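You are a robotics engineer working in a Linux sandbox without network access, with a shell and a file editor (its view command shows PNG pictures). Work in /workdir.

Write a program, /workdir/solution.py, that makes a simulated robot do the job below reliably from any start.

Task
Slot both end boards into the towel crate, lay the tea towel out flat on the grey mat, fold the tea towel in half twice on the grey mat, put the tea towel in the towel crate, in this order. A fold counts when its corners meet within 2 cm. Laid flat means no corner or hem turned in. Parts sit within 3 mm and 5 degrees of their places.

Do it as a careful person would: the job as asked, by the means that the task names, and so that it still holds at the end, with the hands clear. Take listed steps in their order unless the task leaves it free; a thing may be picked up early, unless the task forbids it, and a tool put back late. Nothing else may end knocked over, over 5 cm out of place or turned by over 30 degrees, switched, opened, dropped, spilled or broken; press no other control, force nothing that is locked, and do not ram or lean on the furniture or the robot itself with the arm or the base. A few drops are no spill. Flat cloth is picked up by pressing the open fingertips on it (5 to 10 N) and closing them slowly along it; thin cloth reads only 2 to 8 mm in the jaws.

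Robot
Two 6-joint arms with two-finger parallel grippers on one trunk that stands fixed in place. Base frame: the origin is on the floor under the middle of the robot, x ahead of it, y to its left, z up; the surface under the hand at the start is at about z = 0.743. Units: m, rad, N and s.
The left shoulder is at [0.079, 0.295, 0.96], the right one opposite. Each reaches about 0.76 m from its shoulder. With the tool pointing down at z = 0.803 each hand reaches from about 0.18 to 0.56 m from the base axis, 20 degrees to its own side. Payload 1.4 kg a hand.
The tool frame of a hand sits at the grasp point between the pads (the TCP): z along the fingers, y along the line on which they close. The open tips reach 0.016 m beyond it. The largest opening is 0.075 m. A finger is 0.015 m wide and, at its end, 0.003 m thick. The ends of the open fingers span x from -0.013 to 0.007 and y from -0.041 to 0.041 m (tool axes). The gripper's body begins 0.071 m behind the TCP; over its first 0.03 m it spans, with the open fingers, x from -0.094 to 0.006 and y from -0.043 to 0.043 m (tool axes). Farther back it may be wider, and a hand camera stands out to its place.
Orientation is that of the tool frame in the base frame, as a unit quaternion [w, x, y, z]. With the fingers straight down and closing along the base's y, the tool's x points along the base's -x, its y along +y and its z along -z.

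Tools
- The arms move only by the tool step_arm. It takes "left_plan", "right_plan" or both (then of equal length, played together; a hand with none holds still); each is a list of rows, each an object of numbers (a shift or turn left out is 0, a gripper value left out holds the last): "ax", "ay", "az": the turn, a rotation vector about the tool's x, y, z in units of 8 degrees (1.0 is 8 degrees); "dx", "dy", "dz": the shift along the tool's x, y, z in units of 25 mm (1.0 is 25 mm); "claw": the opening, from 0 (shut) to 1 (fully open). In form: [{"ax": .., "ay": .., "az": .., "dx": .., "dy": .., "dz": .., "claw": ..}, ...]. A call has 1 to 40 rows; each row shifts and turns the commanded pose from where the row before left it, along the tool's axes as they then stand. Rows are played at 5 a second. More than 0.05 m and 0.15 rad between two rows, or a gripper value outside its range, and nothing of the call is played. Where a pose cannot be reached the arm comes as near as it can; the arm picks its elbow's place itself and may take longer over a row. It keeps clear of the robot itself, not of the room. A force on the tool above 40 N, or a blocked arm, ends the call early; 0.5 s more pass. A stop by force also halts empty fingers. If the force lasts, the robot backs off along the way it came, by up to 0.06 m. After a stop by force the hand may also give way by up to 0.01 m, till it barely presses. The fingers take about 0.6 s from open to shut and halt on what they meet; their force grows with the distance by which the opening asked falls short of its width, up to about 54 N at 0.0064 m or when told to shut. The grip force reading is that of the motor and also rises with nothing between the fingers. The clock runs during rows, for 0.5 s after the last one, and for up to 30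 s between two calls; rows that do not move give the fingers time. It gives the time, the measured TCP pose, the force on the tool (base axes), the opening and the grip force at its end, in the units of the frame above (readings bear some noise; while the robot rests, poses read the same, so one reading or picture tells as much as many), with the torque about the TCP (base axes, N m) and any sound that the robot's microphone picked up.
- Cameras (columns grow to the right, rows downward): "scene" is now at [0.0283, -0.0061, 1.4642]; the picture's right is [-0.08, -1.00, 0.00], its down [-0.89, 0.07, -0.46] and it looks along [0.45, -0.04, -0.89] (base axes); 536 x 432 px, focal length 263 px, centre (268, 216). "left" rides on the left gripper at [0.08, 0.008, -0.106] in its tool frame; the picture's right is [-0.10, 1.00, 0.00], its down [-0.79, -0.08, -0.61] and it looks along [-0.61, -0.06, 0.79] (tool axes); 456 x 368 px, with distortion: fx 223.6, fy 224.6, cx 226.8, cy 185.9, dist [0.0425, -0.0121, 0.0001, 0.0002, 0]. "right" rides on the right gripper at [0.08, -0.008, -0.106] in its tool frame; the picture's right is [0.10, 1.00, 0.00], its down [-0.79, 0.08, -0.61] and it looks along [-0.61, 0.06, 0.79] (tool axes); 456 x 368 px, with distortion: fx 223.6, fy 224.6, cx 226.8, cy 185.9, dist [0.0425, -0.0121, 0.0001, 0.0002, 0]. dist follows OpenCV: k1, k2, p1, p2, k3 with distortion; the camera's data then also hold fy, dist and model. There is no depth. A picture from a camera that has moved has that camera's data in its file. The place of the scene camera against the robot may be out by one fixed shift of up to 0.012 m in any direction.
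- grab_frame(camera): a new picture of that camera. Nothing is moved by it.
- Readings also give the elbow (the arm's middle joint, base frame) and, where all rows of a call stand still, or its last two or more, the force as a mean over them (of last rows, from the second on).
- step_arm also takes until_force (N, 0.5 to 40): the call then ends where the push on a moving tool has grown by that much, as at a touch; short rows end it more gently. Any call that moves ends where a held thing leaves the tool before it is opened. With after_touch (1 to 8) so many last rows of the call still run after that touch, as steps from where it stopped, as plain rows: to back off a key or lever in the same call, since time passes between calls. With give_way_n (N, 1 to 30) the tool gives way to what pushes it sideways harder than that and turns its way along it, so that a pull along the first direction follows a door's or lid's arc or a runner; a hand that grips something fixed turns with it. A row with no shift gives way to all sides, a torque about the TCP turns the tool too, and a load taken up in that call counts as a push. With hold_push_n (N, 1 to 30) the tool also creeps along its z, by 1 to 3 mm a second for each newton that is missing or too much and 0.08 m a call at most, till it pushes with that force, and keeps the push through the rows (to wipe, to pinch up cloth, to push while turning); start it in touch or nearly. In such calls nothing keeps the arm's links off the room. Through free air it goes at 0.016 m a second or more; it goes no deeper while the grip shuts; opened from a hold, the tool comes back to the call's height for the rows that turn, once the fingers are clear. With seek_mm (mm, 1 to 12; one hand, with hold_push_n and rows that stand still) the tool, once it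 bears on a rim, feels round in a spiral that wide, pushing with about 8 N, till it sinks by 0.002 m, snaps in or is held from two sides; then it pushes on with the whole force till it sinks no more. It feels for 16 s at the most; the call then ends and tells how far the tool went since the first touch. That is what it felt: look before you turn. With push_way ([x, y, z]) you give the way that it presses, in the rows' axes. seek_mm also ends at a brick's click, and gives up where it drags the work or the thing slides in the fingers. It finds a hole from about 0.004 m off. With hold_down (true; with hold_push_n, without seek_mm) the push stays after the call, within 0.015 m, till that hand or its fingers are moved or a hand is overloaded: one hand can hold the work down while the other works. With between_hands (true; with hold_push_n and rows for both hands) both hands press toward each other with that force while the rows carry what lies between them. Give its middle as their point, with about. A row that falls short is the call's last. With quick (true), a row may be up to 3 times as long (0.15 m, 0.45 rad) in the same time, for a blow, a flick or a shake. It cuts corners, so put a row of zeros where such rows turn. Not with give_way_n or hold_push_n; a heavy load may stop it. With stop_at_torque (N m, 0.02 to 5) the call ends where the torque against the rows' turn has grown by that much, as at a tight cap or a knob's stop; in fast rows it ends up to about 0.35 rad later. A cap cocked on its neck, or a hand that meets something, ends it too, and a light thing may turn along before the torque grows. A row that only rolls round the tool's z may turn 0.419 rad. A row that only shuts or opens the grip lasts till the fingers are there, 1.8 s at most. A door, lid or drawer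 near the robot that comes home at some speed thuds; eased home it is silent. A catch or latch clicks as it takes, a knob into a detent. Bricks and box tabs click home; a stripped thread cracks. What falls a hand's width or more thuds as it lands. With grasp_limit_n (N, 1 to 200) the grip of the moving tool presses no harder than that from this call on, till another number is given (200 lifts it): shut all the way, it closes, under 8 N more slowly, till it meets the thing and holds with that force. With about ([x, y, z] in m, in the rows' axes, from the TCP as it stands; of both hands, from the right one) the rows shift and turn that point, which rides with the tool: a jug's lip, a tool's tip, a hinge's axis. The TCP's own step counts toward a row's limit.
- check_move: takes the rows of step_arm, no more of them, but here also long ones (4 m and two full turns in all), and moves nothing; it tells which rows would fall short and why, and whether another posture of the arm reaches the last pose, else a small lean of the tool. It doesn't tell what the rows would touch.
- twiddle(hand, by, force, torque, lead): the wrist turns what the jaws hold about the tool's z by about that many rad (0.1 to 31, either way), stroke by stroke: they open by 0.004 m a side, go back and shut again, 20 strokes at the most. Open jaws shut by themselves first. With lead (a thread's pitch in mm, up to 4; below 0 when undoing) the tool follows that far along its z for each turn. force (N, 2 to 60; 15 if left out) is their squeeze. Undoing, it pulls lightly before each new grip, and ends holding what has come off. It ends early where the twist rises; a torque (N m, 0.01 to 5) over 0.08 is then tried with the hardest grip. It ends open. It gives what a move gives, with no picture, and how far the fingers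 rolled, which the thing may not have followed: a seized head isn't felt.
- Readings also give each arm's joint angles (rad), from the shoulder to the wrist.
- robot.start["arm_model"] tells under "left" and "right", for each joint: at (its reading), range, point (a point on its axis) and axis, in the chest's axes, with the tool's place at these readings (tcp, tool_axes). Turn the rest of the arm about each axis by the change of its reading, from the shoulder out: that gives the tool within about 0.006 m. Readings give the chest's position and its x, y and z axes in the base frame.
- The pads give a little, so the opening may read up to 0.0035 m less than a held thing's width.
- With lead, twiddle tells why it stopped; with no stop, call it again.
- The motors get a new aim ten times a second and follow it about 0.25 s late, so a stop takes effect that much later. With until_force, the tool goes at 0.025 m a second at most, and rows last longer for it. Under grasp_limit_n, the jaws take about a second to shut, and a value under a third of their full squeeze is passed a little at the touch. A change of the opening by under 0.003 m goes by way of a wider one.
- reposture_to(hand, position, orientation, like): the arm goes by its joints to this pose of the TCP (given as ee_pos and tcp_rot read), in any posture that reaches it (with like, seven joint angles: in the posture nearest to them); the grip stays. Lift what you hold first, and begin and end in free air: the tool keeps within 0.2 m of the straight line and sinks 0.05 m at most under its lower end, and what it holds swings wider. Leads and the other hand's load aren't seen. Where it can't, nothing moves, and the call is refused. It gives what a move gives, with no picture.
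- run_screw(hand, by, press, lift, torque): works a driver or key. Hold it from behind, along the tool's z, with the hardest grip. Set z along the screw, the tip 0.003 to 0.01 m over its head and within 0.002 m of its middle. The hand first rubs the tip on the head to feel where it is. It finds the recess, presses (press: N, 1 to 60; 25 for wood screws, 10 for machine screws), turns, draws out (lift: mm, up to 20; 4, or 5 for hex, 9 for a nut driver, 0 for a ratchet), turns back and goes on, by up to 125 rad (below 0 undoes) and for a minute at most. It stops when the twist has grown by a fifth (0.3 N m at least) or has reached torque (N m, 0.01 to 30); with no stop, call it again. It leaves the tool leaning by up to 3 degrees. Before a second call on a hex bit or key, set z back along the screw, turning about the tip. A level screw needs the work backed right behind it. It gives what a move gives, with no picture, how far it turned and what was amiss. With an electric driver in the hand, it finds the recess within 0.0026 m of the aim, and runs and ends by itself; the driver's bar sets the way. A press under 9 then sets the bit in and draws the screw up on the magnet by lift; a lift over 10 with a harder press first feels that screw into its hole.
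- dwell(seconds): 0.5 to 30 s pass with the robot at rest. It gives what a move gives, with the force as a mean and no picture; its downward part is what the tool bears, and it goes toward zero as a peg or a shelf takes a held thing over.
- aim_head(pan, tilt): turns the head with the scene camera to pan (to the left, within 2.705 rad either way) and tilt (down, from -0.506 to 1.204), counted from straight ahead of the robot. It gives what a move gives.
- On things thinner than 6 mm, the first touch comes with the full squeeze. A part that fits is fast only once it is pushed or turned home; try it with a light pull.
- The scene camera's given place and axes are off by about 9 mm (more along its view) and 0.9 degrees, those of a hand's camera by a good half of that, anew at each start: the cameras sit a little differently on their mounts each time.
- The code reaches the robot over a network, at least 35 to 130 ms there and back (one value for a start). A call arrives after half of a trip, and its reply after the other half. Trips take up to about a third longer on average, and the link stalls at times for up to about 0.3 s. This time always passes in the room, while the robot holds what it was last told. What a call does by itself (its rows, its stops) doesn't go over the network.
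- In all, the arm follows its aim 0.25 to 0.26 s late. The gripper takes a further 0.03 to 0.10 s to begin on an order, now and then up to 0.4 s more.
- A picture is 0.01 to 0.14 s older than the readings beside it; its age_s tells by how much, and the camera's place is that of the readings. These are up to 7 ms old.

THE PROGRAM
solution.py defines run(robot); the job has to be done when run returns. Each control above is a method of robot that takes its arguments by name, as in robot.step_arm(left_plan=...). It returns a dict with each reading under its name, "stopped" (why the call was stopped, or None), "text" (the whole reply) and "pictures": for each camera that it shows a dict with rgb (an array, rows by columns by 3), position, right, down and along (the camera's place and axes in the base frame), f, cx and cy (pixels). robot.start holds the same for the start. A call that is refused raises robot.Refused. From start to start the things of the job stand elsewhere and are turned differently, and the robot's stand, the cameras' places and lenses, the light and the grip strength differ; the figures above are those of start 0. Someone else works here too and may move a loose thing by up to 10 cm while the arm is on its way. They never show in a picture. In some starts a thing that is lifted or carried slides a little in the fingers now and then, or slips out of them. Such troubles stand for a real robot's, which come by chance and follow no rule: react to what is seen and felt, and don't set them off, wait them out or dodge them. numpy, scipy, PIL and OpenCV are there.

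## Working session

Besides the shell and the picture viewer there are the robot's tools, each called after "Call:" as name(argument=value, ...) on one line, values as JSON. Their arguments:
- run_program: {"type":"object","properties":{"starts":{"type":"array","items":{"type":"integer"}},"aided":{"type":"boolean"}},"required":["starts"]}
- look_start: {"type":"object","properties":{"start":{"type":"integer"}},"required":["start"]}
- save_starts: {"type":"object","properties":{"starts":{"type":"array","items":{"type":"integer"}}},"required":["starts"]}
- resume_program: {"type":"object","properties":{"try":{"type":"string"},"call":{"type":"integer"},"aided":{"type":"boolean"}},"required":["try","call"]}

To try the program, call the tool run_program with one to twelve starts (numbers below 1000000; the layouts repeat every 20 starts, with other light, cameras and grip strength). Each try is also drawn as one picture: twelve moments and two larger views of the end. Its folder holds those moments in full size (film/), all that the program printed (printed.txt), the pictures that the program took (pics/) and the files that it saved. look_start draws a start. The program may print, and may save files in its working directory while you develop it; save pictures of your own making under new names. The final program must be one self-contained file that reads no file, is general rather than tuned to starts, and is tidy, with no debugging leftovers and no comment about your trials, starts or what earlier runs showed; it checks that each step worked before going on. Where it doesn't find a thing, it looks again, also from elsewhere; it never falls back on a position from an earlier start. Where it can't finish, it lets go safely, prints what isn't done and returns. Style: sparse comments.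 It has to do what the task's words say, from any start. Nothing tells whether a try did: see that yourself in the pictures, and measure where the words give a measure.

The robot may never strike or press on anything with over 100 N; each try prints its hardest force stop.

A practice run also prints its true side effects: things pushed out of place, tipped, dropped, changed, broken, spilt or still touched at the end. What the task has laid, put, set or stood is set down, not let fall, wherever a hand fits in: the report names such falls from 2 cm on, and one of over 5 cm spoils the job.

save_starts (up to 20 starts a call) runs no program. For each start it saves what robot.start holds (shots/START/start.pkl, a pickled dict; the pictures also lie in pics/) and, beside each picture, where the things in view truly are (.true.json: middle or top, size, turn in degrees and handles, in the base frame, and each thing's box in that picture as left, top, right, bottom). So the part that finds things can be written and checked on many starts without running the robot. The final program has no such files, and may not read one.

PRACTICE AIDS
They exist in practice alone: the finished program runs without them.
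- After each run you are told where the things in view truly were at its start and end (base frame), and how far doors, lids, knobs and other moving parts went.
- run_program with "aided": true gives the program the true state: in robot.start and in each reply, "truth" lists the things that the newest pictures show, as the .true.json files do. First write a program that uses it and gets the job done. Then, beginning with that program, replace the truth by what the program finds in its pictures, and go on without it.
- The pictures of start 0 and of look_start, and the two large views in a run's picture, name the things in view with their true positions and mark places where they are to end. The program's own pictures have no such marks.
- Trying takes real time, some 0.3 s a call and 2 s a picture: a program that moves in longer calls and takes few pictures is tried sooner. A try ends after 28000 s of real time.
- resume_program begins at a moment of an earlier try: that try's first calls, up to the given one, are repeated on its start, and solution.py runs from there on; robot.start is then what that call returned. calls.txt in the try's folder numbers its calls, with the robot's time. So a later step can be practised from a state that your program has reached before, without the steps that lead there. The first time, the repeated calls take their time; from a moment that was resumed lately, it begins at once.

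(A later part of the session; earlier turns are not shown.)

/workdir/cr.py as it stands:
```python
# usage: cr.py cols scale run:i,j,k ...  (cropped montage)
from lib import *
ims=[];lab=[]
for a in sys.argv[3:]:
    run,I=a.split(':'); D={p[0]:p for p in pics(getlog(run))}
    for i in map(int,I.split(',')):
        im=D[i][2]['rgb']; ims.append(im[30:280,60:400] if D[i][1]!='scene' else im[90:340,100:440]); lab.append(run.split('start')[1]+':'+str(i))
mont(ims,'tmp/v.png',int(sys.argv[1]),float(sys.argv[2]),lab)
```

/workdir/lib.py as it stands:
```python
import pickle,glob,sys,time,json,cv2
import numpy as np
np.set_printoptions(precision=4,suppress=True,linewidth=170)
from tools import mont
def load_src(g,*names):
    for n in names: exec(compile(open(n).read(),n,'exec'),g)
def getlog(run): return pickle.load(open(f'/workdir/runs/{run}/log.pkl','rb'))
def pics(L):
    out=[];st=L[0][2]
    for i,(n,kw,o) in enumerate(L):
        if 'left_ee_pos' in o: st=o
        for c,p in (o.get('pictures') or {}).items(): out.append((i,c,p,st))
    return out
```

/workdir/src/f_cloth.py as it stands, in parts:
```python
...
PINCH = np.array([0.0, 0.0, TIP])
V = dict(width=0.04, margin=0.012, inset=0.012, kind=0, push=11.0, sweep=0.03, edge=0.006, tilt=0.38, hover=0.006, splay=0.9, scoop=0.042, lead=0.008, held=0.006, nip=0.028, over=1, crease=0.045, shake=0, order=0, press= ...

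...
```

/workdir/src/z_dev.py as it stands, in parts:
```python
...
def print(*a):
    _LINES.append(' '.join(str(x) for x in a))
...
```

```bash
cd /workdir && cat src/e_boards.py; for f in tmp/x5.py tmp/x6.py tmp/x9.py mkall mkres last.sh tmp/cl.py; do echo "### $f"; cat $f; done
```

```text
# ---------------------------------------------------------------- the end boards

ON_ITS_FACE = turn((np.pi / 2, 0, 0))
HALF_TURN = pose((0, 0, 0), turn(np.pi * UP))
LEAD = BOARD / 2 * (1, 0, -1)
TRAIL = BOARD / 2 * (-1, 0, -1)
SEAT = CRATE[2] - PLANK


def whiteness(rgb):
    return np.maximum(rgb[..., 0] - 2.0 * np.ptp(rgb, axis=-1), 0)


def bright_bars(chart, allowed, width, count):
    """The middles and headings of the clearest white bars of a board's length and that width."""
    side = int(norm(chart.seen.shape))
    white = np.float32(np.minimum(whiteness(chart.rgb), 190) * chart.seen)
    long, wide = int(BOARD[0] / chart.step), int(width / chart.step)
    best, headings = np.zeros(white.shape, np.float32), np.zeros(white.shape)
    for degrees in np.arange(0, 180, 1.5 if wide < 10 else 5):
        warp = cv2.getRotationMatrix2D(np.float32(white.shape[::-1]) / 2, float(degrees), 1)
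        warp[:, 2] += (side - np.array(white.shape[::-1])) / 2
        lines = cv2.blur(cv2.warpAffine(white, warp, (side, side)), (long, 1))
        beside = (np.roll(lines, wide // 2 + 3, 0) + np.roll(lines, -(wide // 2 + 3), 0)) / 2
        score = cv2.erode(lines, np.ones(((wide - 2) * 3 // 4 | 1, 1))) - 0.8 * beside
        score = cv2.warpAffine(score, warp, white.shape[::-1], flags=cv2.WARP_INVERSE_MAP | cv2.INTER_LINEAR) * allowed
        headings[score > best] = np.radians(90 - degrees)
        best = np.maximum(best, score)
    for _ in range(count):
        cell = np.unravel_index(best.argmax(), best.shape)
        if best[cell] < 35:
            return
        middle, way = chart.points[cell], level(headings[cell])
        yield middle, headings[cell]
        offsets = chart.points - middle
        best[(np.abs(offsets @ way) < BOARD[0]) & (np.abs(offsets @ np.cross(UP, way)) < 0.012 + width)] = 0


def upright(frame):
    return abs(frame[2, 2]) > 0.9


def edge_grip(along, lean):
    """A hand on a board's top edge, in the board's frame; its camera is over the leading end."""
    return pose((along, 0, BOARD[2] / 2 - 0.009), downward(np.pi, lean, 0.0))


SLOTTING_GRIP = edge_grip(0.04, np.radians(28))
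CARRYING_GRIPS = [edge_grip(along, lean) for along in (0.03, 0.0, -0.03) for lean in (0.15, 0.0, -0.2, 0.35, -0.4)]
FACE_GRIP = pose((-0.045, TIP - BOARD[1] / 2 - 0.002, 0), ON_ITS_FACE.T @ downward(np.pi))


def in_slot(offsets, depths, roll):
    """A board in a slot's frame; offsets: along, and across at either end; depths: of its two lower corners."""
    along, lead, trail = offsets
    rotation = turn(UP * (lead - trail) / BOARD[0]) @ turn((0, (depths[0] - depths[1]) / BOARD[0], 0)) @ turn((roll, 0, 0))
    return pose((LEAD[0] + along, lead, -depths[0]) - rotation @ LEAD, rotation)


class Joiner:
    """Brings the boards from their rest by way of the mat into the slots of the crate."""

    STANDING = np.array([0.012, 0.008, 0.0002, 0.01, 0.001, 0.04])
    LYING = np.array([0.012, 0.006, 0.012, 0.08, 0.05, 0.05])
    IN_HAND = np.array([0.006, 0.001, 0.0002, 0.003, 0.003, 0.01])
    ROLL = 0.25

    def __init__(self, world):
        self.world, self.body = world, world.body
        self.part = self.hand = self.grip = self.offsets = None

    def likeness(self, view, fit, part):
        """How well a fitted board matches the picture, by its edges and by its colour."""
        frame = fit.frames[part]
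        heights = np.full(5, 0.5) if self.world.within("crate", frame[:3, 3], CRATE[:2] / 2) and upright(frame) else np.linspace(-0.1, 0.42, 5)
        spots = np.array(list(itertools.product(np.linspace(-0.46, 0.46, 16), (0,), heights))) * BOARD
        pixels = view.project(apply(frame, spots))
        rgb = sample(view.smooth, pixels)[sample(view.hidden, pixels, cv2.BORDER_CONSTANT, 1) == 0]
        pale = (np.ptp(rgb, axis=1) < 0.22 * rgb.max(1)) & (rgb.min(1) > 95) & (rgb[:, 0] < 1.12 * rgb[:, 1])
        return fit.share(part) * (pale.sum() / max(len(pale), 20)) ** 2

    def find(self):
        """Looks over the table; returns the boards that show."""
        world = self.world
        self.body.park()
        view = world.overview()
        for part in BOARDS:
            world.frames.pop(part, None)
        world.find_crate(view)
        guesses = [shifted(slot, UP * (BOARD[2] / 2 - SEAT)) for slot in self.slots()]
        for rotation, height, width in ((np.eye(3), BOARD[2], BOARD[1]), (ON_ITS_FACE, BOARD[1], BOARD[2])):
            chart = Chart(view, MAT_Z + height, world.frames["table"][:3, 3], TABLE[::-1], 0.002)
            allowed = world.within("table", view.on_level(chart.pixels, TABLE_Z), TABLE / 2 - 0.025)
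            for middle, angle in bright_bars(chart, allowed, width, 5):
                if world.within("crate", middle, CRATE[:2] / 2):
                    middle = view.on_level(view.project(middle), TABLE_Z + PLANK + height)
                guesses.append(pose(middle - UP * height / 2, turn(angle * UP) @ rotation))
        found = []
        for part in BOARDS:
            fits = []
            for guess in guesses:
                world.frames[part] = guess
                fit = world.refine(view, {part: self.STANDING if upright(guess) else self.LYING}, (3, 2, 1.5))
                if all(norm(apply(inverse(world.frames[other]), fit.frames[part][:3, 3]) / (5, 1, 2)) > 0.03 for other in found):
                    fits.append((self.likeness(view, fit, part), fit.frames[part]))
            note('  fits', [(round(float(a), 2), mm(f[:3, 3])) for a, f in fits if a > .15])
            likeness, world.frames[part] = max(fits, key=lambda option: option[0], default=(0, None))
            if likeness < 0.3:
                del world.frames[part]
                break
            found.append(part)
        return found

    def slots(self):
        """The frames of both slots at the crate's rim, the farther first, with y pointing out of the crate."""
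        slots = [self.world.frames["crate"] @ pose((side * SLOT_X, 0, CRATE[2]), turn(-side * np.pi / 2 * UP)) for side in (-1, 1)]
        return sorted(slots, key=lambda slot: -slot[0, 3])

    def seated(self, part, slot, within=0.008):
        ends = apply(inverse(slot) @ self.world.frames[part], [(side * BOARD[0] / 2, 0, 0) for side in (-1, 1)])
        return upright(self.world.frames[part]) and np.abs(np.abs(ends) - (BOARD[0] / 2, 0, SEAT - BOARD[2] / 2)).max() < within

    def sight(self, hand, loose, reaches):
        """Refits loose parts in a hand's camera, and sets them where they lie as seen from that hand."""
        world = self.world
        view = world.peek(hand)
        fit = world.refine(view, loose, reaches)
        note('  sight', {part: (fit.count(part), round(float(fit.share(part)), 2)) for part in loose}, truth_of('end board'), truth_of('towel crate')[:1])
        for part in loose:
            if fit.count(part) < 15 or fit.share(part) < 0.25:
                raise Failed(f"the {part} is not where it was expected")
        back = self.body.tool(hand) @ world.mount[hand] @ inverse(view.pose)
        world.frames.update({part: back @ fit.frames[part] for part in loose})

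    def grip_for(self, hand, place, grips):
        """The roomiest of these grips on a board at that place, whichever way round the board is taken."""
        body, options = self.body, []
        for flip, spin, grip in itertools.product((0, np.pi), (np.eye(4), HALF_TURN), grips):
            frame = place @ pose((0, 0, 0), turn((flip, 0, 0))) @ spin
            tools = [shifted(frame @ grip, UP * rise) for rise in (0, 0.06)]
            if tools[0][2, 2] < -0.5:
                room = min(min(body.room(hand, tool) - 0.03, 10 * body.off_trunk(hand, tool, 0.016), 0.1) for tool in tools)
                options.append((room * (2 + SIDE[hand] * frame[1, 0]), frame, grip))
        room, frame, grip = max(options, key=lambda option: option[0], default=(-1, None, None))
        return (frame, grip) if room > 0 else None

    def take(self, hand, part, frame, grip):
        self.world.frames[part] = frame
        self.body.travel({hand: shifted(frame @ grip, UP * 0.06)}, width=0.05)
        self.sight(hand, {part: self.STANDING if upright(frame) else self.LYING}, (16, 8, 4, 2))
        self.clasp(hand, part, grip, UP, 0.03 if upright(frame) else OPENING)

    def clasp(self, hand, part, grip, back, width):
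        body, frame = self.body, self.world.frames[part]
        goal = shifted(frame @ grip, -body.astray(hand))
        width += np.clip(2 * body.off_trunk(hand, goal, width) - 0.004, -0.015, 0)
        body.jaws({hand: width})
        body.move(hand, shifted(goal, back * 0.035), speed=0.05)
        body.move(hand, goal, speed=0.05)
        body.step({hand: [(goal, share * width) for share in (0.75, 0.5, 0.3, 0, 0)]})
        note('took', hand, body.width(hand), mm((body.tool(hand) - frame @ grip)[:3, 3]))
        if body.width(hand) < 0.003:
            raise Failed(f"the {hand} hand has missed the {part}")
        self.part, self.hand = part, hand
        self.grip = shifted(grip, ((inverse(frame) @ body.tool(hand)) - grip)[:3, 3] * (1 - np.abs(grip[:3, 1])))

    def held(self):
        if self.body.width(self.hand) < 0.003:
            raise Failed(f"the {self.part} has slipped out of the hand")
        self.world.frames[self.part] = self.body.tool(self.hand) @ inverse(self.grip)
        return self.world.frames[self.part]

    def bring(self, *frames, speed=0.15):
        foot = apply(inverse(self.grip), (LEAD + TRAIL) / 2)
        self.body.move(self.hand, *(self.body.in_reach(self.hand, frame @ self.grip, foot) for frame in frames), speed=speed)
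        return self.held()

    def carry(self, goal):
        arm = self.body.arms[self.hand]
        start, end = (pose(at(frame[:3, 3], max(frame[2, 3], 0.862)), frame[:3, :3]) for frame in (self.held(), goal))
        self.bring(start, speed=0.08)
        between = [arm.forward(joints) @ inverse(self.grip) for joints in np.linspace(arm.joints(start @ self.grip), arm.joints(end @ self.grip), 7)]
        return self.bring(*(pose(at(frame[:3, 3], end[2, 3]), frame[:3, :3]) for frame in between[1:-1]), end, goal)

    def release(self, hand, back=UP):
        body = self.body
        here = body.tool(hand)
        body.step({hand: [(here, None)] + [(here, body.width(hand) + more) for more in (0, 0.0025, 0.0055, 0.0055, 0.013, 0.023)]})
        if hand == self.hand:
            self.hand = None
        body.move(hand, body.in_reach(hand, shifted(here, back * 0.05)), speed=0.08)

    def hand_over(self):
        """Tilts a board that is held across its face, so that the other hand can take it by its edge."""
        giver, taker = self.hand, OTHER[self.hand]
        offered = pose((0.42, 0.0, 0.88), downward(0.0, np.pi / 4, -SIDE[giver] * np.pi / 2))
        frame, grip = self.grip_for(taker, self.carry(offered @ inverse(self.grip)), [edge_grip(0.04, 0.0)]) or (None, None)
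        if frame is None:
            raise Failed(f"the {self.part} cannot be handed over")
        self.world.frames[self.part] = frame
        self.body.travel({taker: shifted(frame @ grip, 0.08 * frame[:3, 2])})
        self.clasp(taker, self.part, grip, frame[:3, 2], 0.04)
        self.release(giver, -offered[:3, 2])
        self.body.park([giver])

    def spot(self):
        """Where a board on the mat is within reach of either hand."""
        return pose(at(self.world.frames["mat"][:3, 3] + (-0.08, 0.08, 0), MAT_Z + BOARD[2] / 2), turn(2.2 * UP))

    def set_down(self):
        body, hand = self.body, self.hand
        lying = pose((0, 0, (BOARD[1] - BOARD[2]) / 2), ON_ITS_FACE) if body.width(hand) > 0.03 else np.eye(4)
        goal = max((self.spot() @ spin @ lying for spin in (np.eye(4), HALF_TURN)), key=lambda frame: body.room(hand, frame @ self.grip))
        self.carry(shifted(goal, UP * 0.015))
        self.bring(shifted(goal, -UP * body.sink(hand, 2)), speed=0.03)
        note('stood', mm((self.held() - goal)[:3, 3]), body.force(hand), truth_of('end board'))
        self.release(hand)

    def ease(self, slot, wanted, depths, roll, steps=1, until=None):
        """Presses the board toward these depths and works it sideways to the wanted offsets, or till a corner has dropped in."""
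        for _ in range(steps):
            ends = apply(inverse(slot) @ self.held(), [LEAD, TRAIL])
            error = np.nan_to_num(np.array(wanted, float) / 1000 - (ends[0, 0] - LEAD[0], *ends[:, 1]))
            if steps > 1 and (np.abs(error).max() < 0.0008 or until is not None and ends[until, 2] < -0.0065):
                break
            self.offsets += error.clip(-0.0025, 0.0025) if steps > 1 else error
            self.bring(slot @ in_slot(self.offsets, np.array(depths) / 1000, roll), speed=0.03)
        ends = apply(inverse(slot) @ self.held(), [LEAD, TRAIL])
        note('  ease', wanted, depths, _, mm(self.offsets), mm([ends[0, 0] - LEAD[0], *ends[:, 1]]), mm(-ends[:, 2]), [t for t in truth_of('end board') if norm(np.array(t[0]) / 1000 - slot[:3, 3]) < .1], truth_of('towel crate')[:1])
        return ends

    def feel_in(self, slot, sweep):
        """Leans the board onto one lower edge and wipes first its leading corner, then the trailing one, into the slots."""
        self.ease(slot, (-3.5, sweep + 1, sweep + 3), (-14, -38), self.ROLL)
        self.ease(slot, (-3.5, sweep + 1, sweep + 3), (-7, -35), self.ROLL)
        self.ease(slot, (-3.5, sweep + 1, sweep + 3), (17, -13), self.ROLL)
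        self.ease(slot, (-3.5, -sweep, sweep + 3), (17, -13), self.ROLL, 6, until=0)
        self.ease(slot, (sweep, None, sweep + 3), (17, -13), self.ROLL, 4)
        self.ease(slot, (None, None, None), (17, 17), self.ROLL)
        self.ease(slot, (None, None, -sweep), (17, 17), self.ROLL, 8, until=1)
        self.offsets[0] -= 0.003
        if self.ease(slot, (None, 0, 0), (30, 30), 0.0)[:, 2].max() > -0.012:
            return False
        home = 1000 * (SEAT + self.body.sink(self.hand, 10))
        self.offsets /= 2
        ends = self.ease(slot, (None, None, None), (home, home), 0.0)
        return ends[:, 2].max() < 0.01 - SEAT and np.abs(ends[:, 1]).max() < 0.009

    def insert(self, number):
        body, hand = self.body, self.hand
        hover = in_slot((0, -0.022, -0.022), (-0.02, -0.02), self.ROLL)
        self.carry(self.slots()[number] @ hover)
        for sweep in (1.5, 2.5, 4):
            self.held()
            self.sight(hand, {self.part: self.IN_HAND, "crate": 0.008 * World.SLIDING}, (12, 6, 3, 2))
            self.grip = inverse(self.world.frames[self.part]) @ body.tool(hand)
            note('  grip', mm(10 * (self.grip - SLOTTING_GRIP)[:3, 3]), np.degrees(turn_vector(self.grip[:3, :3] @ SLOTTING_GRIP[:3, :3].T)), mm(body.astray(hand)))
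            slot = self.slots()[number]
            ends = apply(inverse(slot) @ body.aim(hand) @ inverse(self.grip), [LEAD, TRAIL])
            self.offsets = np.array([ends[0, 0] - LEAD[0], *ends[:, 1]])
            if self.feel_in(slot, sweep):
                return self.release(hand)
            self.bring(slot @ in_slot(self.offsets, (-0.015, -0.015), 0), slot @ hover, speed=0.05)
        raise Failed(f"the {self.part} does not find its slots")

    def advance(self):
        """Does the next thing that is due; True once both boards sit in the crate."""
        parts, slots = self.find(), self.slots()
        free = [number for number, slot in enumerate(slots) if not any(self.seated(part, slot) for part in parts)]
        loose = [part for part in parts if not any(self.seated(part, slot) for slot in slots)]
        note('boards', [mm(self.world.frames[part][:3, 3]) for part in parts], free, truth_of('end board'))
        if not free:
            return True
        if not loose:
            raise Failed("no loose board is to be seen")
        part = min(loose, key=lambda part: self.world.frames[part][1, 3] - self.world.frames[part][0, 3])
        place = self.world.frames[part]
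        hold = self.grip_for("right", place, [SLOTTING_GRIP])
        if hold:
            self.take("right", part, *hold)
            self.insert(free[0])
            return False
        for hand in HANDS:
            grips = [grip for grip in CARRYING_GRIPS if self.grip_for(hand, self.spot(), [grip])]
            hold = self.grip_for(hand, place, grips if upright(place) else [FACE_GRIP])
            if hold:
                self.take(hand, part, *hold)
                if not upright(place):
                    self.hand_over()
                self.set_down()
                return False
        raise Failed(f"the {part} is out of reach")

    def put_down(self):
        if self.hand and self.body.width(self.hand) > 0.003:
            self.body.park([OTHER[self.hand]])
            self.set_down()
        self.hand = None
### tmp/x5.py

def run(robot):
    b=Body(robot); w=World(b); w.survey(); w.calibrate(); J=Joiner(w)
    rng=np.random.default_rng(seed()); pick=lambda *a:float(rng.choice(a))
    if rng.random()<.3:
        def topple():
            del J.set_down; note('TOPPLE')
            goal=max((J.spot()@s for s in (np.eye(4),HALF_TURN)),key=lambda f:b.room(J.hand,f@J.grip))
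            J.carry(shifted(goal,UP*.015)); J.bring(shifted(goal@pose((0,0,0),turn((pick(-.5,.5),0,0))),-UP*.003),speed=.03); b.jaws({J.hand:.07}); J.release(J.hand)
        J.set_down=topple
    for _ in range(10):
        try:
            if J.advance(): print('! BOARDS DONE',round(SPY.time)); break
        except Failed as e:
            note('failed',e)
            try: J.put_down()
            except Failed as e: note('failed again',e); b.jaws({h:.075 for h in HANDS}); J.hand=None
    H=Hands(w); S=Spreader(H); F=Folder(H)
    def both(t): w.peek('left'); dev_look(w,t,'right')
    def sheet(t):
        b.park(); sh=Sheet(H.outline()); dev_look(w,'%s %.2f %s %s'%(t,sh.share,[round(c.quality,1) for c in sh.corners],mm(sh.lengths.T.ravel())),None); return sh
    relays=0; smoothed=False
    while SPY.time<640:
        try:
            sh=sheet('look')
            V.update(width=pick(.032,.042),margin=pick(.008,.014),kind=pick(0,0,1),shake=pick(0,1,2),press=pick(4,8),sweep=pick(0,.03),crease=pick(.04,.06),order=pick(0,1),edge=pick(.006,-.008)); V['tilt']=.08*(V['edge']<0)
            good=sh.square>.3 and sh.share>.86 or relays>2 and sh.share>.9
            if good and not smoothed: note('VAR press',V['press']); smoothed=True; S.smooth(sh)
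            elif good:
                note('VAR',{k:V[k] for k in('order','crease','sweep','edge')}); relays=0; smoothed=False
                if V['order']: F.fold(sh,sh.sides[::2],.45,.014,np.array([-.8,-.65,-.5,.5,.65,.8]))
                else: F.fold(sh,sh.sides[1::2],.3,.014,np.array([-.55,-.65]))
                both('laid'); sh=sheet('FOLD1')
                way,_=F.fold(sh,sh.sides[::2],.3 if V['order'] else .45,.02,np.linspace(-1.4,1.4,9))
                both('laid'); sh=sheet('FOLD2')
                F.stow(sh,max(sh.sides,key=lambda s:(s[0].point+s[1].point)@way)); w.peek('right'); sheet('STOWED')
            elif sh.share>.62:
                note('VAR',{k:V[k] for k in('width','margin','kind','press')}); relays+=1; smoothed=False; S.relay(sh); both('RELAID')
            else: note('VAR shake',V['shake']); S.open_up(sh.outline)
        except Failed as e:
            note('failed',e)
            try: S.put_down()
            except Failed as e: note('failed again',e); b.jaws({h:.05 for h in HANDS})
    b.park(); w.overview()
### tmp/x6.py

def run(robot):
    b=Body(robot); w=World(b); w.survey(); w.calibrate(); J=Joiner(w)
    for _ in range(8):
        try:
            if J.advance(): print('! BOARDS DONE'); break
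        except Failed as e:
            note('failed',e)
            try: J.put_down()
            except Failed as e: note('failed again',e); b.jaws({h:.05 for h in HANDS}); J.hand=None
        if SPY.time>330: break
### tmp/x9.py

def run(robot):
    import os
    b,w=resumed(robot); H=Hands(w); F=Folder(H); rng=np.random.default_rng(list(os.urandom(4))); pick=lambda *a:float(rng.choice(a))
    def sheet(t):
        b.park(); sh=Sheet(H.outline()); c=towel_truth(w)[0]; u=unit(sh.corners[1].point-sh.corners[0].point); v=np.cross(UP,u); m=c.mean(0)-sh.centre
        print('!',SPY.n,t,'%.2f'%sh.share,mm(sh.lengths.T.ravel()),mm((c-c.mean(0))@np.array([u*np.sign(u@m),v*np.sign(v@m)]).T),'spread',mm(max(norm(p-q) for p in c for q in c))); return sh
    sh=sheet('start')
    if sh.share>.7: F.fold(sh); sh=sheet('FOLD1')
    way=F.fold_again(sh,unit(sh.centre-towel_truth(w)[0].mean(0))); w.peek('left'); w.peek('right')
    sh=sheet('FOLD2')
    c=towel_truth(w)[0]
    if max(norm(p-q) for p in c for q in c)<.03: F.stow(sh,max(sh.sides[1::2],key=lambda s:(s[0].point+s[1].point)@way)); w.peek('right'); sheet('STOWED')
### mkall
#!/bin/bash
cd /workdir; ./mk $(ls src/[e-w]_*.py) "$@"
### mkres
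#!/usr/bin/env python3
# usage: mkres tmp/xN.py run:call ...   (embeds the calibrations of those moments)
import sys,pickle,subprocess,numpy as np
def L(x):
    if isinstance(x,dict): return {k:L(v) for k,v in x.items()}
    if isinstance(x,(tuple,list)): return [L(v) for v in x]
    return x.tolist() if isinstance(x,np.ndarray) else x
out=[]
for a in sys.argv[2:]:
    r,n=a.split(':'); n=int(n); C=pickle.load(open(f'runs/{r}/cals.pkl','rb')); log=pickle.load(open(f'runs/{r}/log.pkl','rb'))
    st=[o for _,_,o in log[:n+1] if 'left_ee_pos' in o][-1]
    out.append((st['time'],L(C[n]),{k:L(v) for k,v in st.items() if k not in('pictures','truth','text','arm_model')}))
open('tmp/_res.py','w').write('\n_RES='+repr(out)+'''
def resumed(robot):
    st=robot.dwell(seconds=.5)
    for k,v in st.items(): robot.start.setdefault(k,v)
    _,c,_=min(_RES,key=lambda r:abs(r[0]-st['time']))
    b=Body(robot); b.state=st; w=World(b); restore(w,c); return b,w
''')
subprocess.run(['./mkall','tmp/_res.py',sys.argv[1]])
### last.sh
#!/bin/bash
cd /workdir; r=$(ls runs | tail -1); echo $r; grep '^\[' runs/$r/out.txt | tail -n +${2:-4} | cut -c1-200; ./allp.sh 5 .85 $r ${1:-18}
### tmp/cl.py
import re,sys
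for r in sys.argv[1:]:
    out=[];on=False
    for l in open(f'runs/{r}/out.txt'):
        on=on or '] look' in l
        m=re.match(r'\[(\d+) (\d+)s\] (.*)',l)
        if not on or not m: continue
        n,t,s=m.groups()
        if s.startswith(('look','FOLD','STOWED')): out.append('\n  '+n+' '+re.sub(r'\[\[.*\]\] ','',s).replace(', ',',').replace('0.','.'))
        elif s.startswith('pinch'): out.append('+'.join(f"{h[0].upper()}{c}/{float(w)*1000:.0f}" for h,c,w in re.findall(r"'(left|right)': .*?'c(\d:\d+)', ([-\d.e]+)\)",s)))
        elif s.startswith('taut'): out.append('T%.0f'%(100*float(s.split()[-1])))
        elif s.startswith('VAR'): out.append(re.sub(r"[{}' :]|0\.0|\.0\b",'',s[4:]))
        elif s.startswith('failed'): out.append('!'+n+s[6:60])
        elif s.startswith('relay'): out.append('to' if 'True' in s else 'away')
    print('==',r,' '.join(out))
```

```bash
cd /workdir && sed -i "s/lead=0.008/lead=-0.005/" src/f_cloth.py && ./mkres tmp/x9.py 018_start1:274 018_start1:257 018_start6:222 && cat ed.py && cat allp.sh && cat fake.py | head -80
```

```text
def sub(path,old,new,count=1):
    s=open(path).read()
    assert s.count(old)>=1,(path,old[:60])
    assert count!=1 or s.count(old)==1,(path,'many',old[:60])
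    open(path,'w').write(s.replace(old,new))
def cut(path,start,end,new):
    s=open(path).read(); i=s.index(start); j=len(s) if end is None else s.index(end,i+1)
    open(path,'w').write(s[:i]+new+s[j:])
#!/bin/bash
# allp.sh cols scale run [from [to]]
I=$(awk -v a=${4:-0} -v b=${5:-99999} 'BEGIN{}{print}' /dev/null; python3 -c "
import pickle
L=pickle.load(open('runs/$3/log.pkl','rb'))
print(','.join(str(i) for i,(n,k,o) in enumerate(L) if n=='grab_frame' and ${4:-0}<=i<=${5:-99999}))")
./py cr.py $1 $2 $3:$I
# kinematic stand-in for the robot, to catch crashes before a run
from replay import *
def fake_world(g,run='013_start1'):
    L,b,w,goto=rebuild(g,run); pose,turn,Rot=g['pose'],g['turn'],g['Rotation']
    goto(3,False); b.command={h:b.told(h) for h in g['HANDS']}; w.survey(); del b.park
    class F:
        class Refused(Exception): pass
        rows=0; held=.002
        def step_arm(s,**kw):
            st=dict(b.state); st['stopped']=None; TT={}; said=0
            assert len({len(v) for k,v in kw.items() if 'plan' in k})==1
            for h in g['HANDS']:
                T=b.told(h); TT[h]=[T]
                for r in kw.get(h+'_plan',[]):
                    d=np.array([r.get(k,0) for k in('dx','dy','dz')])*.025; a=np.radians(8)*np.array([r.get(k,0) for k in('ax','ay','az')])
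                    assert np.linalg.norm(d)<.05*(1+2*('quick' in kw)) and np.linalg.norm(a)<.15*(1+2*('quick' in kw)),(d,a)
                    T=T@pose(d,turn(a)); TT[h].append(T)
                    if 'claw' in r: st[h+'_grip_width']=max(r['claw']*.075,s.held)
                    A=b.arms[h]; wd=st[h+'_grip_width']; e=(A.room(T),A.off_trunk(T,wd),w.off_things(b.drift[h].true(T),wd) if s.held<.005 else 1)
                    if (e[0]<.02 or min(e)<0) and said<2: said+=1; print('  tight',sys._getframe(3).f_code.co_name,sys._getframe(4).f_code.co_name,h,T[:3,3].round(3),np.round(e,3))
                x,y,z,ww=Rot.from_matrix(T[:3,:3]).as_quat(); st[h+'_tcp_rot']=[ww,x,y,z]; st[h+'_ee_pos']=T[:3,3].tolist()
            B=[np.array([b.arms[h].balls(T,0.02) for T in TT[h]]) for h in g['HANDS']]
            if g['apart'](*B).min()<.01: print('  arms close',*[sys._getframe(k).f_code.co_name for k in (4,5,6)],g['apart'](*B).min().round(3))
            s.rows+=max(map(len,TT.values()))+3
            return st
        def grab_frame(s,camera): return [o for n,kw,o in L if n=='grab_frame' and kw['camera']==camera][0]
    b.robot=F()
    return L,b,w,goto,b.robot
def fake_outline(g,w,centre,size,angle=0):
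    v=w.overview(); c=g['Chart'](v,g['CLOTH_Z'],(.5,-.07),(.78,1.2),.002); c.seen[:]=True
    q=(c.points-g['at'](centre,0))@g['turn'](g['UP']*angle); q=q[...,:2]+np.array(size)/2
    m=((q>0)&(q<size)).all(-1); st=(np.abs((q/.0375)%1-.5)<.13).sum(-1)
    c.rgb[:]=(88,95,101); c.rgb[m]=np.array([(215,215,210),(200,140,140),(170,60,60)])[st[m]]
    return g['Outline'](c)
```

Call:
resume_program(try="018_start1", call=257, aided=true)

```text
start 1: the program ran to its end; ended at 567 s after 43 calls; force stops 0; side effects: none; picture: runs/031_start1/film.png
truly, at the start (base frame, m): end board middle [0.223, 0.329, 0.778], turned -82.0 degrees; end board middle [0.273, 0.336, 0.778], turned -82.0 degrees; tea towel middle [0.498, 0.309, 0.759], its own corners [[0.451, 0.386, 0.741], [0.403, 0.274, 0.741], [0.595, 0.3, 0.741], [0.554, 0.376, 0.741]], 24% lying open; grey mat top [0.445, -0.07, 0.743], turned -90.0 degrees; towel crate top [0.405, -0.465, 0.748], turned -90.0 degrees; board rest middle [0.248, 0.332, 0.75], turned -82.0 degrees
truly, at the end (base frame, m): end board middle [0.234, -0.469, 0.781], turned 90.0 degrees; end board middle [0.564, -0.473, 0.781], turned -90.0 degrees; tea towel middle [0.369, -0.07, 0.748], its own corners [[0.376, 0.02, 0.751], [0.433, 0.045, 0.744], [0.454, 0.042, 0.744], [0.408, 0.022, 0.744]], 29% lying open; grey mat top [0.445, -0.07, 0.743], turned -90.0 degrees; towel crate top [0.4, -0.47, 0.748], turned -91.0 degrees; board rest middle [0.247, 0.332, 0.75], turned -82.0 degrees; towel crate middle [0.4, -0.47, 0.77], turned -91.0 degrees
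! 2 start 1.03 [433, 439, 307, 310] [[-215, -155], [-219, 153], [216, 154], [217, -153]] spread 533
! 15 FOLD1 0.52 [313, 316, 220, 210] [[155, -4], [-157, 3], [-157, 3], [159, -3]] spread 317
! 43 FOLD2 0.29 [216, 213, 173, 173] [[-7, -43], [11, 17], [5, 37], [-9, -11]] spread 81
wall 179 cpu 5
```

```bash
cd /workdir && ./last.sh 14 1
```

```text
031_start1
[2 490s] lay cost 0.9712 -120 [412, -80, 740] {'left': 0, 'right': -20}
[7 509s] pinch {'left': ([275, -18], 79, 0.045, 0.0, 'c0:196', 0.0023), 'right': ([561, -70], -84, 0.045, 0.0, 'c1:192', 0.0022)}
[10 513s] hanging [[434, 239, 791], [696, 81, 795], [696, 80, 790], [429, 239, 782]] 0.08
[15 526s] lay cost 0.9572 -180 [322, -32, 740] {'left': -5, 'right': -5}
[19 537s] pinch {'right': ([418, -69], 61, 0.036, 0.0, 'c0:252', 0.0024)}
[24 548s] pinch {'left': ([492, 59], -117, 0.05, 0.0, 'c1:140', 0.0025)}
[26 549s] scooped 420 0
[30 554s] taut 0.0136 0.1812
[32 554s] leading x {'left': 1.0, 'right': 1.0}
[34 556s] hanging [[516, 35, 802], [595, 63, 807], [537, 48, 772], [518, 57, 792]] 0.13
```

View /workdir/tmp/v.png

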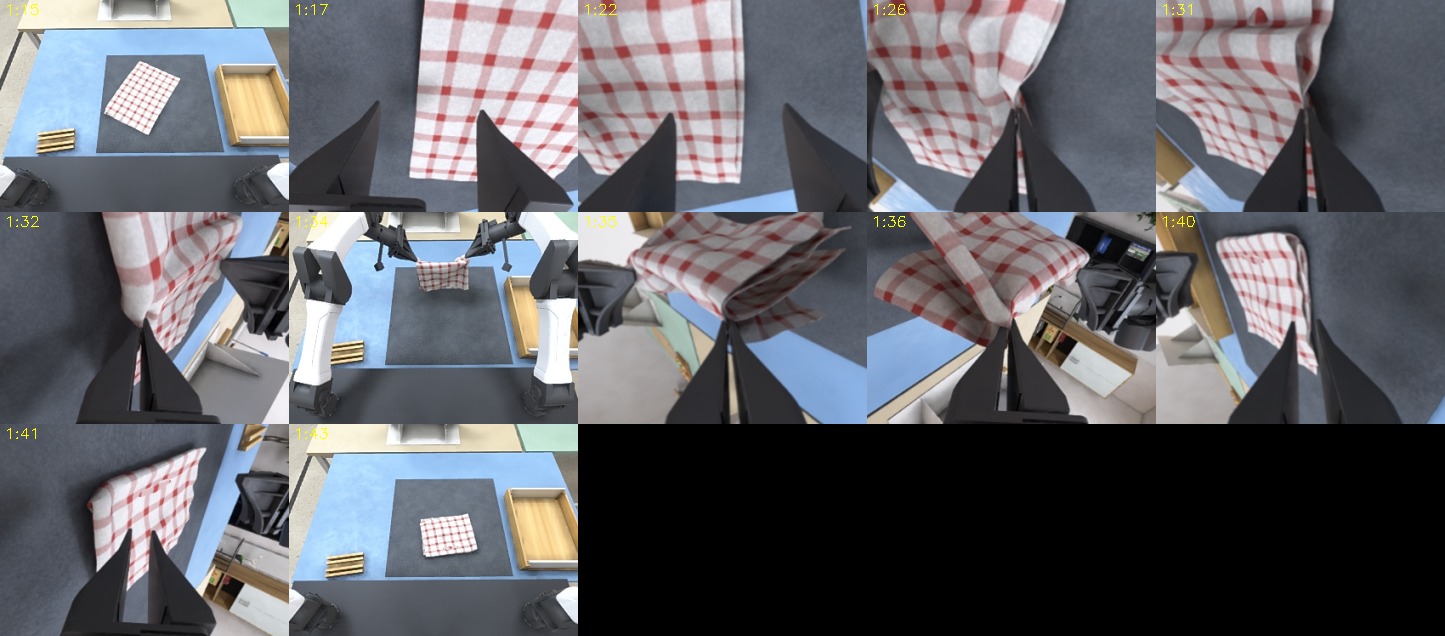

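```bash
cd /workdir && grep '^\[' runs/030_start1/out.txt | cut -c1-200; cat replay.py; cat > tmp/t40.py <<'E'
import pickle,sys,numpy as np
for r in sys.argv[1:]:
    L=pickle.load(open(f'runs/{r}/log.pkl','rb')); print(r)
    for i,(n,kw,o) in enumerate(L):
        for t in o.get('truth',[]):
            if t['name']=='tea towel' and n=='grab_frame': print(i,kw['camera'],np.int32(np.array(t['own_corners'])*1000).tolist())
E
./py tmp/t40.py 030_start1 031_start1
```

```text
[2 490s] lay cost 0.9712 -120 [412, -80, 740] {'left': 0, 'right': -20}
[7 508s] pinch {'left': ([274, -18], 79, 0.045, 0.0, 'c3:198', 0.0028), 'right': ([561, -70], -84, 0.045, 0.0, 'c1:193', 0.0025)}
[10 512s] hanging [[433, 234, 790], [695, 72, 796], [694, 72, 790], [429, 234, 781]] 0.08
[15 524s] lay cost 0.9482 0 [472, -32, 740] {'left': -5, 'right': -5}
[19 535s] pinch {'right': ([416, -67], 60, 0.036, 0.0, 'c0:260', 0.0019)}
[24 546s] pinch {'left': ([492, 61], -119, 0.05, 0.0, 'c0:142', 0.0028)}
[26 547s] scooped 421 0
[31 553s] taut 0.0164 0.1934
[33 553s] leading x {'left': -1.0, 'right': -1.0}
[35 555s] hanging [[227, 67, 810], [257, 64, 797], [254, 66, 791], [229, 64, 795]] 0.13
# goto(i) restores the state at picture i of a run and gives its localised view
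from lib import *
SRC=['src/a_core.py','src/b_motion.py','src/c_edges.py','src/d_world.py']
def load_all(g):
    load_src(g,*sorted(glob.glob('src/[a-y]_*.py')))
    g['note']=lambda *a:print(*a); g['truth_of']=g['nearest_corner']=g['dev_look']=lambda *n:[]
    g['mm']=lambda a:np.int32(np.round(np.array(a)*1000)).tolist()
class Replay:
    class Refused(Exception): pass
    def __init__(s,L): s.L=L; s.n=0; s.start=L[0][2]
    def grab_frame(s,camera): return s.L[s.n][2]
    def aim_head(s,**k): return s.state
def rebuild(g,run):
    L=getlog(run); R=Replay(L)
    if 'arm_model' not in R.start: R.start['arm_model']=pickle.load(open('shots/0/start.pkl','rb'))['arm_model']
    b=g['Body'](R); w=g['World'](b); b.park=lambda *a:None
    try: C=pickle.load(open(f'runs/{run}/cals.pkl','rb'))
    except FileNotFoundError: C={}
    def goto(i,look=True):
        j=i
        while 'left_ee_pos' not in L[j][2]: j-=1
        R.state=b.state=L[j][2]; R.n=i
        if C:
            c=C[max([k for k in C if k<=i] or [min(C)])]
            w.frames=dict(c['frames']); w.head=c['head']; w.mount=c['mount']
            for h,(v,d) in c['drift'].items(): D=b.drift[h]; D.values=v; D.doubt=d; D.settled=True; b.command[h]=c['command'][h]
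        if L[i][0]!='grab_frame' or not look: return
        cam=L[i][1]['camera']
        return w.overview() if cam=='scene' else w.peek(cam)
    return L,b,w,goto
030_start1
2 scene [[314, 186, 741], [617, 129, 744], [531, -298, 744], [230, -238, 747]]
4 left [[314, 186, 741], [617, 129, 744], [531, -298, 744], [230, -238, 747]]
5 right [[314, 186, 741], [617, 129, 744], [531, -298, 744], [230, -238, 747]]
10 scene [[432, 226, 790], [693, 63, 796], [692, 63, 790], [428, 226, 781]]
15 scene [[378, 160, 744], [649, 3, 745], [648, 4, 744], [373, 160, 744]]
17 right [[378, 160, 744], [649, 3, 745], [648, 4, 744], [373, 160, 744]]
22 left [[378, 160, 744], [649, 2, 745], [648, 4, 744], [373, 160, 744]]
26 left [[387, 156, 744], [639, 9, 746], [642, 9, 744], [380, 157, 744]]
32 left [[380, 152, 744], [635, 6, 746], [636, 6, 744], [376, 152, 744]]
33 right [[380, 152, 744], [635, 6, 746], [636, 6, 744], [376, 152, 744]]
35 scene [[225, 59, 810], [255, 56, 797], [252, 58, 791], [227, 56, 795]]
36 left [[228, 58, 810], [270, 57, 796], [267, 59, 791], [230, 56, 795]]
37 right [[234, 58, 811], [277, 57, 796], [275, 60, 791], [237, 56, 796]]
41 left [[320, 60, 744], [352, 58, 744], [343, 58, 745], [320, 57, 744]]
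42 right [[320, 60, 744], [352, 58, 744], [343, 58, 745], [320, 57, 744]]
44 scene [[320, 60, 744], [352, 58, 744], [343, 58, 745], [320, 57, 744]]
031_start1
2 scene [[314, 186, 741], [617, 129, 744], [531, -298, 744], [230, -238, 747]]
4 left [[314, 186, 741], [617, 129, 744], [531, -298, 744], [230, -238, 747]]
5 right [[314, 186, 741], [617, 129, 744], [531, -298, 744], [230, -238, 747]]
10 scene [[433, 231, 791], [694, 72, 795], [694, 71, 790], [428, 231, 782]]
15 scene [[370, 155, 746], [646, 8, 746], [646, 8, 744], [367, 158, 744]]
17 right [[370, 155, 746], [646, 8, 746], [646, 8, 744], [367, 158, 744]]
22 left [[369, 149, 746], [638, 7, 746], [646, 8, 744], [365, 155, 744]]
26 left [[375, 147, 746], [625, 18, 746], [637, 15, 744], [376, 150, 744]]
31 left [[370, 131, 746], [625, 17, 746], [636, 12, 744], [371, 147, 744]]
32 right [[370, 131, 746], [625, 17, 746], [636, 12, 744], [371, 147, 744]]
34 scene [[514, 26, 802], [593, 54, 807], [535, 39, 772], [516, 48, 792]]
35 left [[514, 26, 802], [591, 55, 807], [536, 41, 772], [513, 49, 793]]
36 right [[518, 27, 802], [588, 54, 806], [539, 41, 772], [520, 50, 792]]
40 left [[376, 20, 751], [433, 45, 744], [454, 42, 744], [408, 22, 744]]
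41 right [[376, 20, 751], [433, 45, 744], [454, 42, 744], [408, 22, 744]]
43 scene [[376, 20, 751], [433, 45, 744], [454, 42, 744], [408, 22, 744]]
```

```bash
cd /workdir && grep -h -E "VAR \{'order|FOLD1|FOLD2" runs/01[0-8]_*/out.txt | cut -c1-190 | head -60; ls runs | cut -c1-3 | uniq -c | tr '\n' ' '
```

```text
[277 513s] VAR {'order': 1.0, 'crease': 0.06, 'sweep': 0.03, 'edge': 0.006}
[292 547s] FOLD1 0.51 [0.7, 0.5, 0.4, 0.5] [302, 321, 219, 219] [[453, 153, 746], [587, -133, 744], [593, -120, 746], [441, 155, 746]] 0.49
[307 581s] FOLD2 0.34 [0.9, 0.0, 0.0, 0.2] [240, 206, 182, 177] [[398, 104, 744], [418, 56, 745], [345, 37, 744], [275, 29, 753]] 0.32
[257 489s] VAR {'order': 1.0, 'crease': 0.06, 'sweep': 0.03, 'edge': 0.006}
[274 525s] FOLD1 0.52 [0.9, 0.9, 0.8, 0.7] [310, 319, 215, 217] [[452, 176, 744], [598, -102, 746], [598, -102, 744], [449, 178, 744]] 0.51
[289 558s] FOLD2 0.30 [0.0, 0.0, 0.8, 0.7] [194, 211, 170, 187] [[384, 118, 744], [414, 105, 745], [391, 107, 744], [358, 114, 744]] 0.3
[263 512s] VAR {'order': 1.0, 'crease': 0.04, 'sweep': 0.0, 'edge': 0.006}
[278 548s] FOLD1 0.56 [0.2, 0.8, 0.8, 0.7] [318, 365, 195, 209] [[603, -173, 747], [485, 104, 757], [435, 143, 744], [604, -119, 756]] 0.53
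[293 587s] FOLD2 0.33 [0.8, 0.0, 0.4, 0.4] [237, 222, 176, 161] [[401, 95, 747], [456, 74, 759], [286, 31, 760], [378, -22, 744]] 0.31
[278 530s] VAR {'order': 0.0, 'crease': 0.06, 'sweep': 0.0, 'edge': -0.008}
[294 561s] FOLD1 0.51 [0.9, 0.9, 0.4, 0.0] [426, 436, 149, 166] [[599, 76, 756], [597, 40, 771], [373, -311, 744], [386, -302, 749]] 0.51
[309 594s] FOLD2 0.35 [0.0, 0.0, 0.3, 0.6] [242, 199, 158, 211] [[546, -44, 751], [496, 88, 785], [524, 81, 754], [532, -104, 757]] 0.33
[259 492s] VAR {'order': 0.0, 'crease': 0.06, 'sweep': 0.03, 'edge': -0.008}
[275 529s] FOLD1 0.50 [0.6, 0.3, 0.8, 0.0] [412, 453, 156, 143] [[609, 104, 757], [624, 86, 744], [402, -288, 745], [407, -275, 746]] 0.5
[290 576s] FOLD2 0.28 [0.2, 0.8, 0.6, 0.0] [232, 224, 144, 150] [[336, -64, 744], [342, -97, 745], [332, -135, 744], [353, -133, 746]] 0.26
[222 429s] VAR {'order': 0.0, 'crease': 0.04, 'sweep': 0.0, 'edge': 0.006}
[237 464s] FOLD1 0.52 [0.5, 0.7, 0.8, 0.9] [435, 444, 152, 161] [[608, 76, 748], [604, 73, 746], [367, -293, 747], [374, -292, 747]] 0.51
[252 498s] FOLD2 0.31 [0.0, 0.0, 0.8, 0.9] [224, 216, 154, 197] [[546, -91, 746], [519, 98, 744], [547, 36, 753], [543, -95, 744]] 0.31
[335 642s] VAR {'order': 0.0, 'crease': 0.06, 'sweep': 0.0, 'edge': -0.008}
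[350 683s] FOLD1 0.54 [0.0, 0.7, 0.9, 0.7] [445, 424, 165, 140] [[503, 165, 745], [474, 148, 763], [239, -188, 747], [250, -189, 744]] 0.51
[365 723s] FOLD2 0.30 [0.0, 0.1, 0.0, 0.6] [250, 213, 185, 153] [[546, -118, 756], [473, -62, 746], [534, -2, 744], [561, -107, 750]] 0.29
      1 002       3 003       2 004       3 005       1 006       6 007       2 008       4 009       1 010       1 011       1 012      10 013       1 014       8 015       8 016       1 017      12 018       1 019       1 020       1 021       1 022       1 023       1 024       1 025       1 026       1 027       1 028       1 029       1 030       1 031 
```

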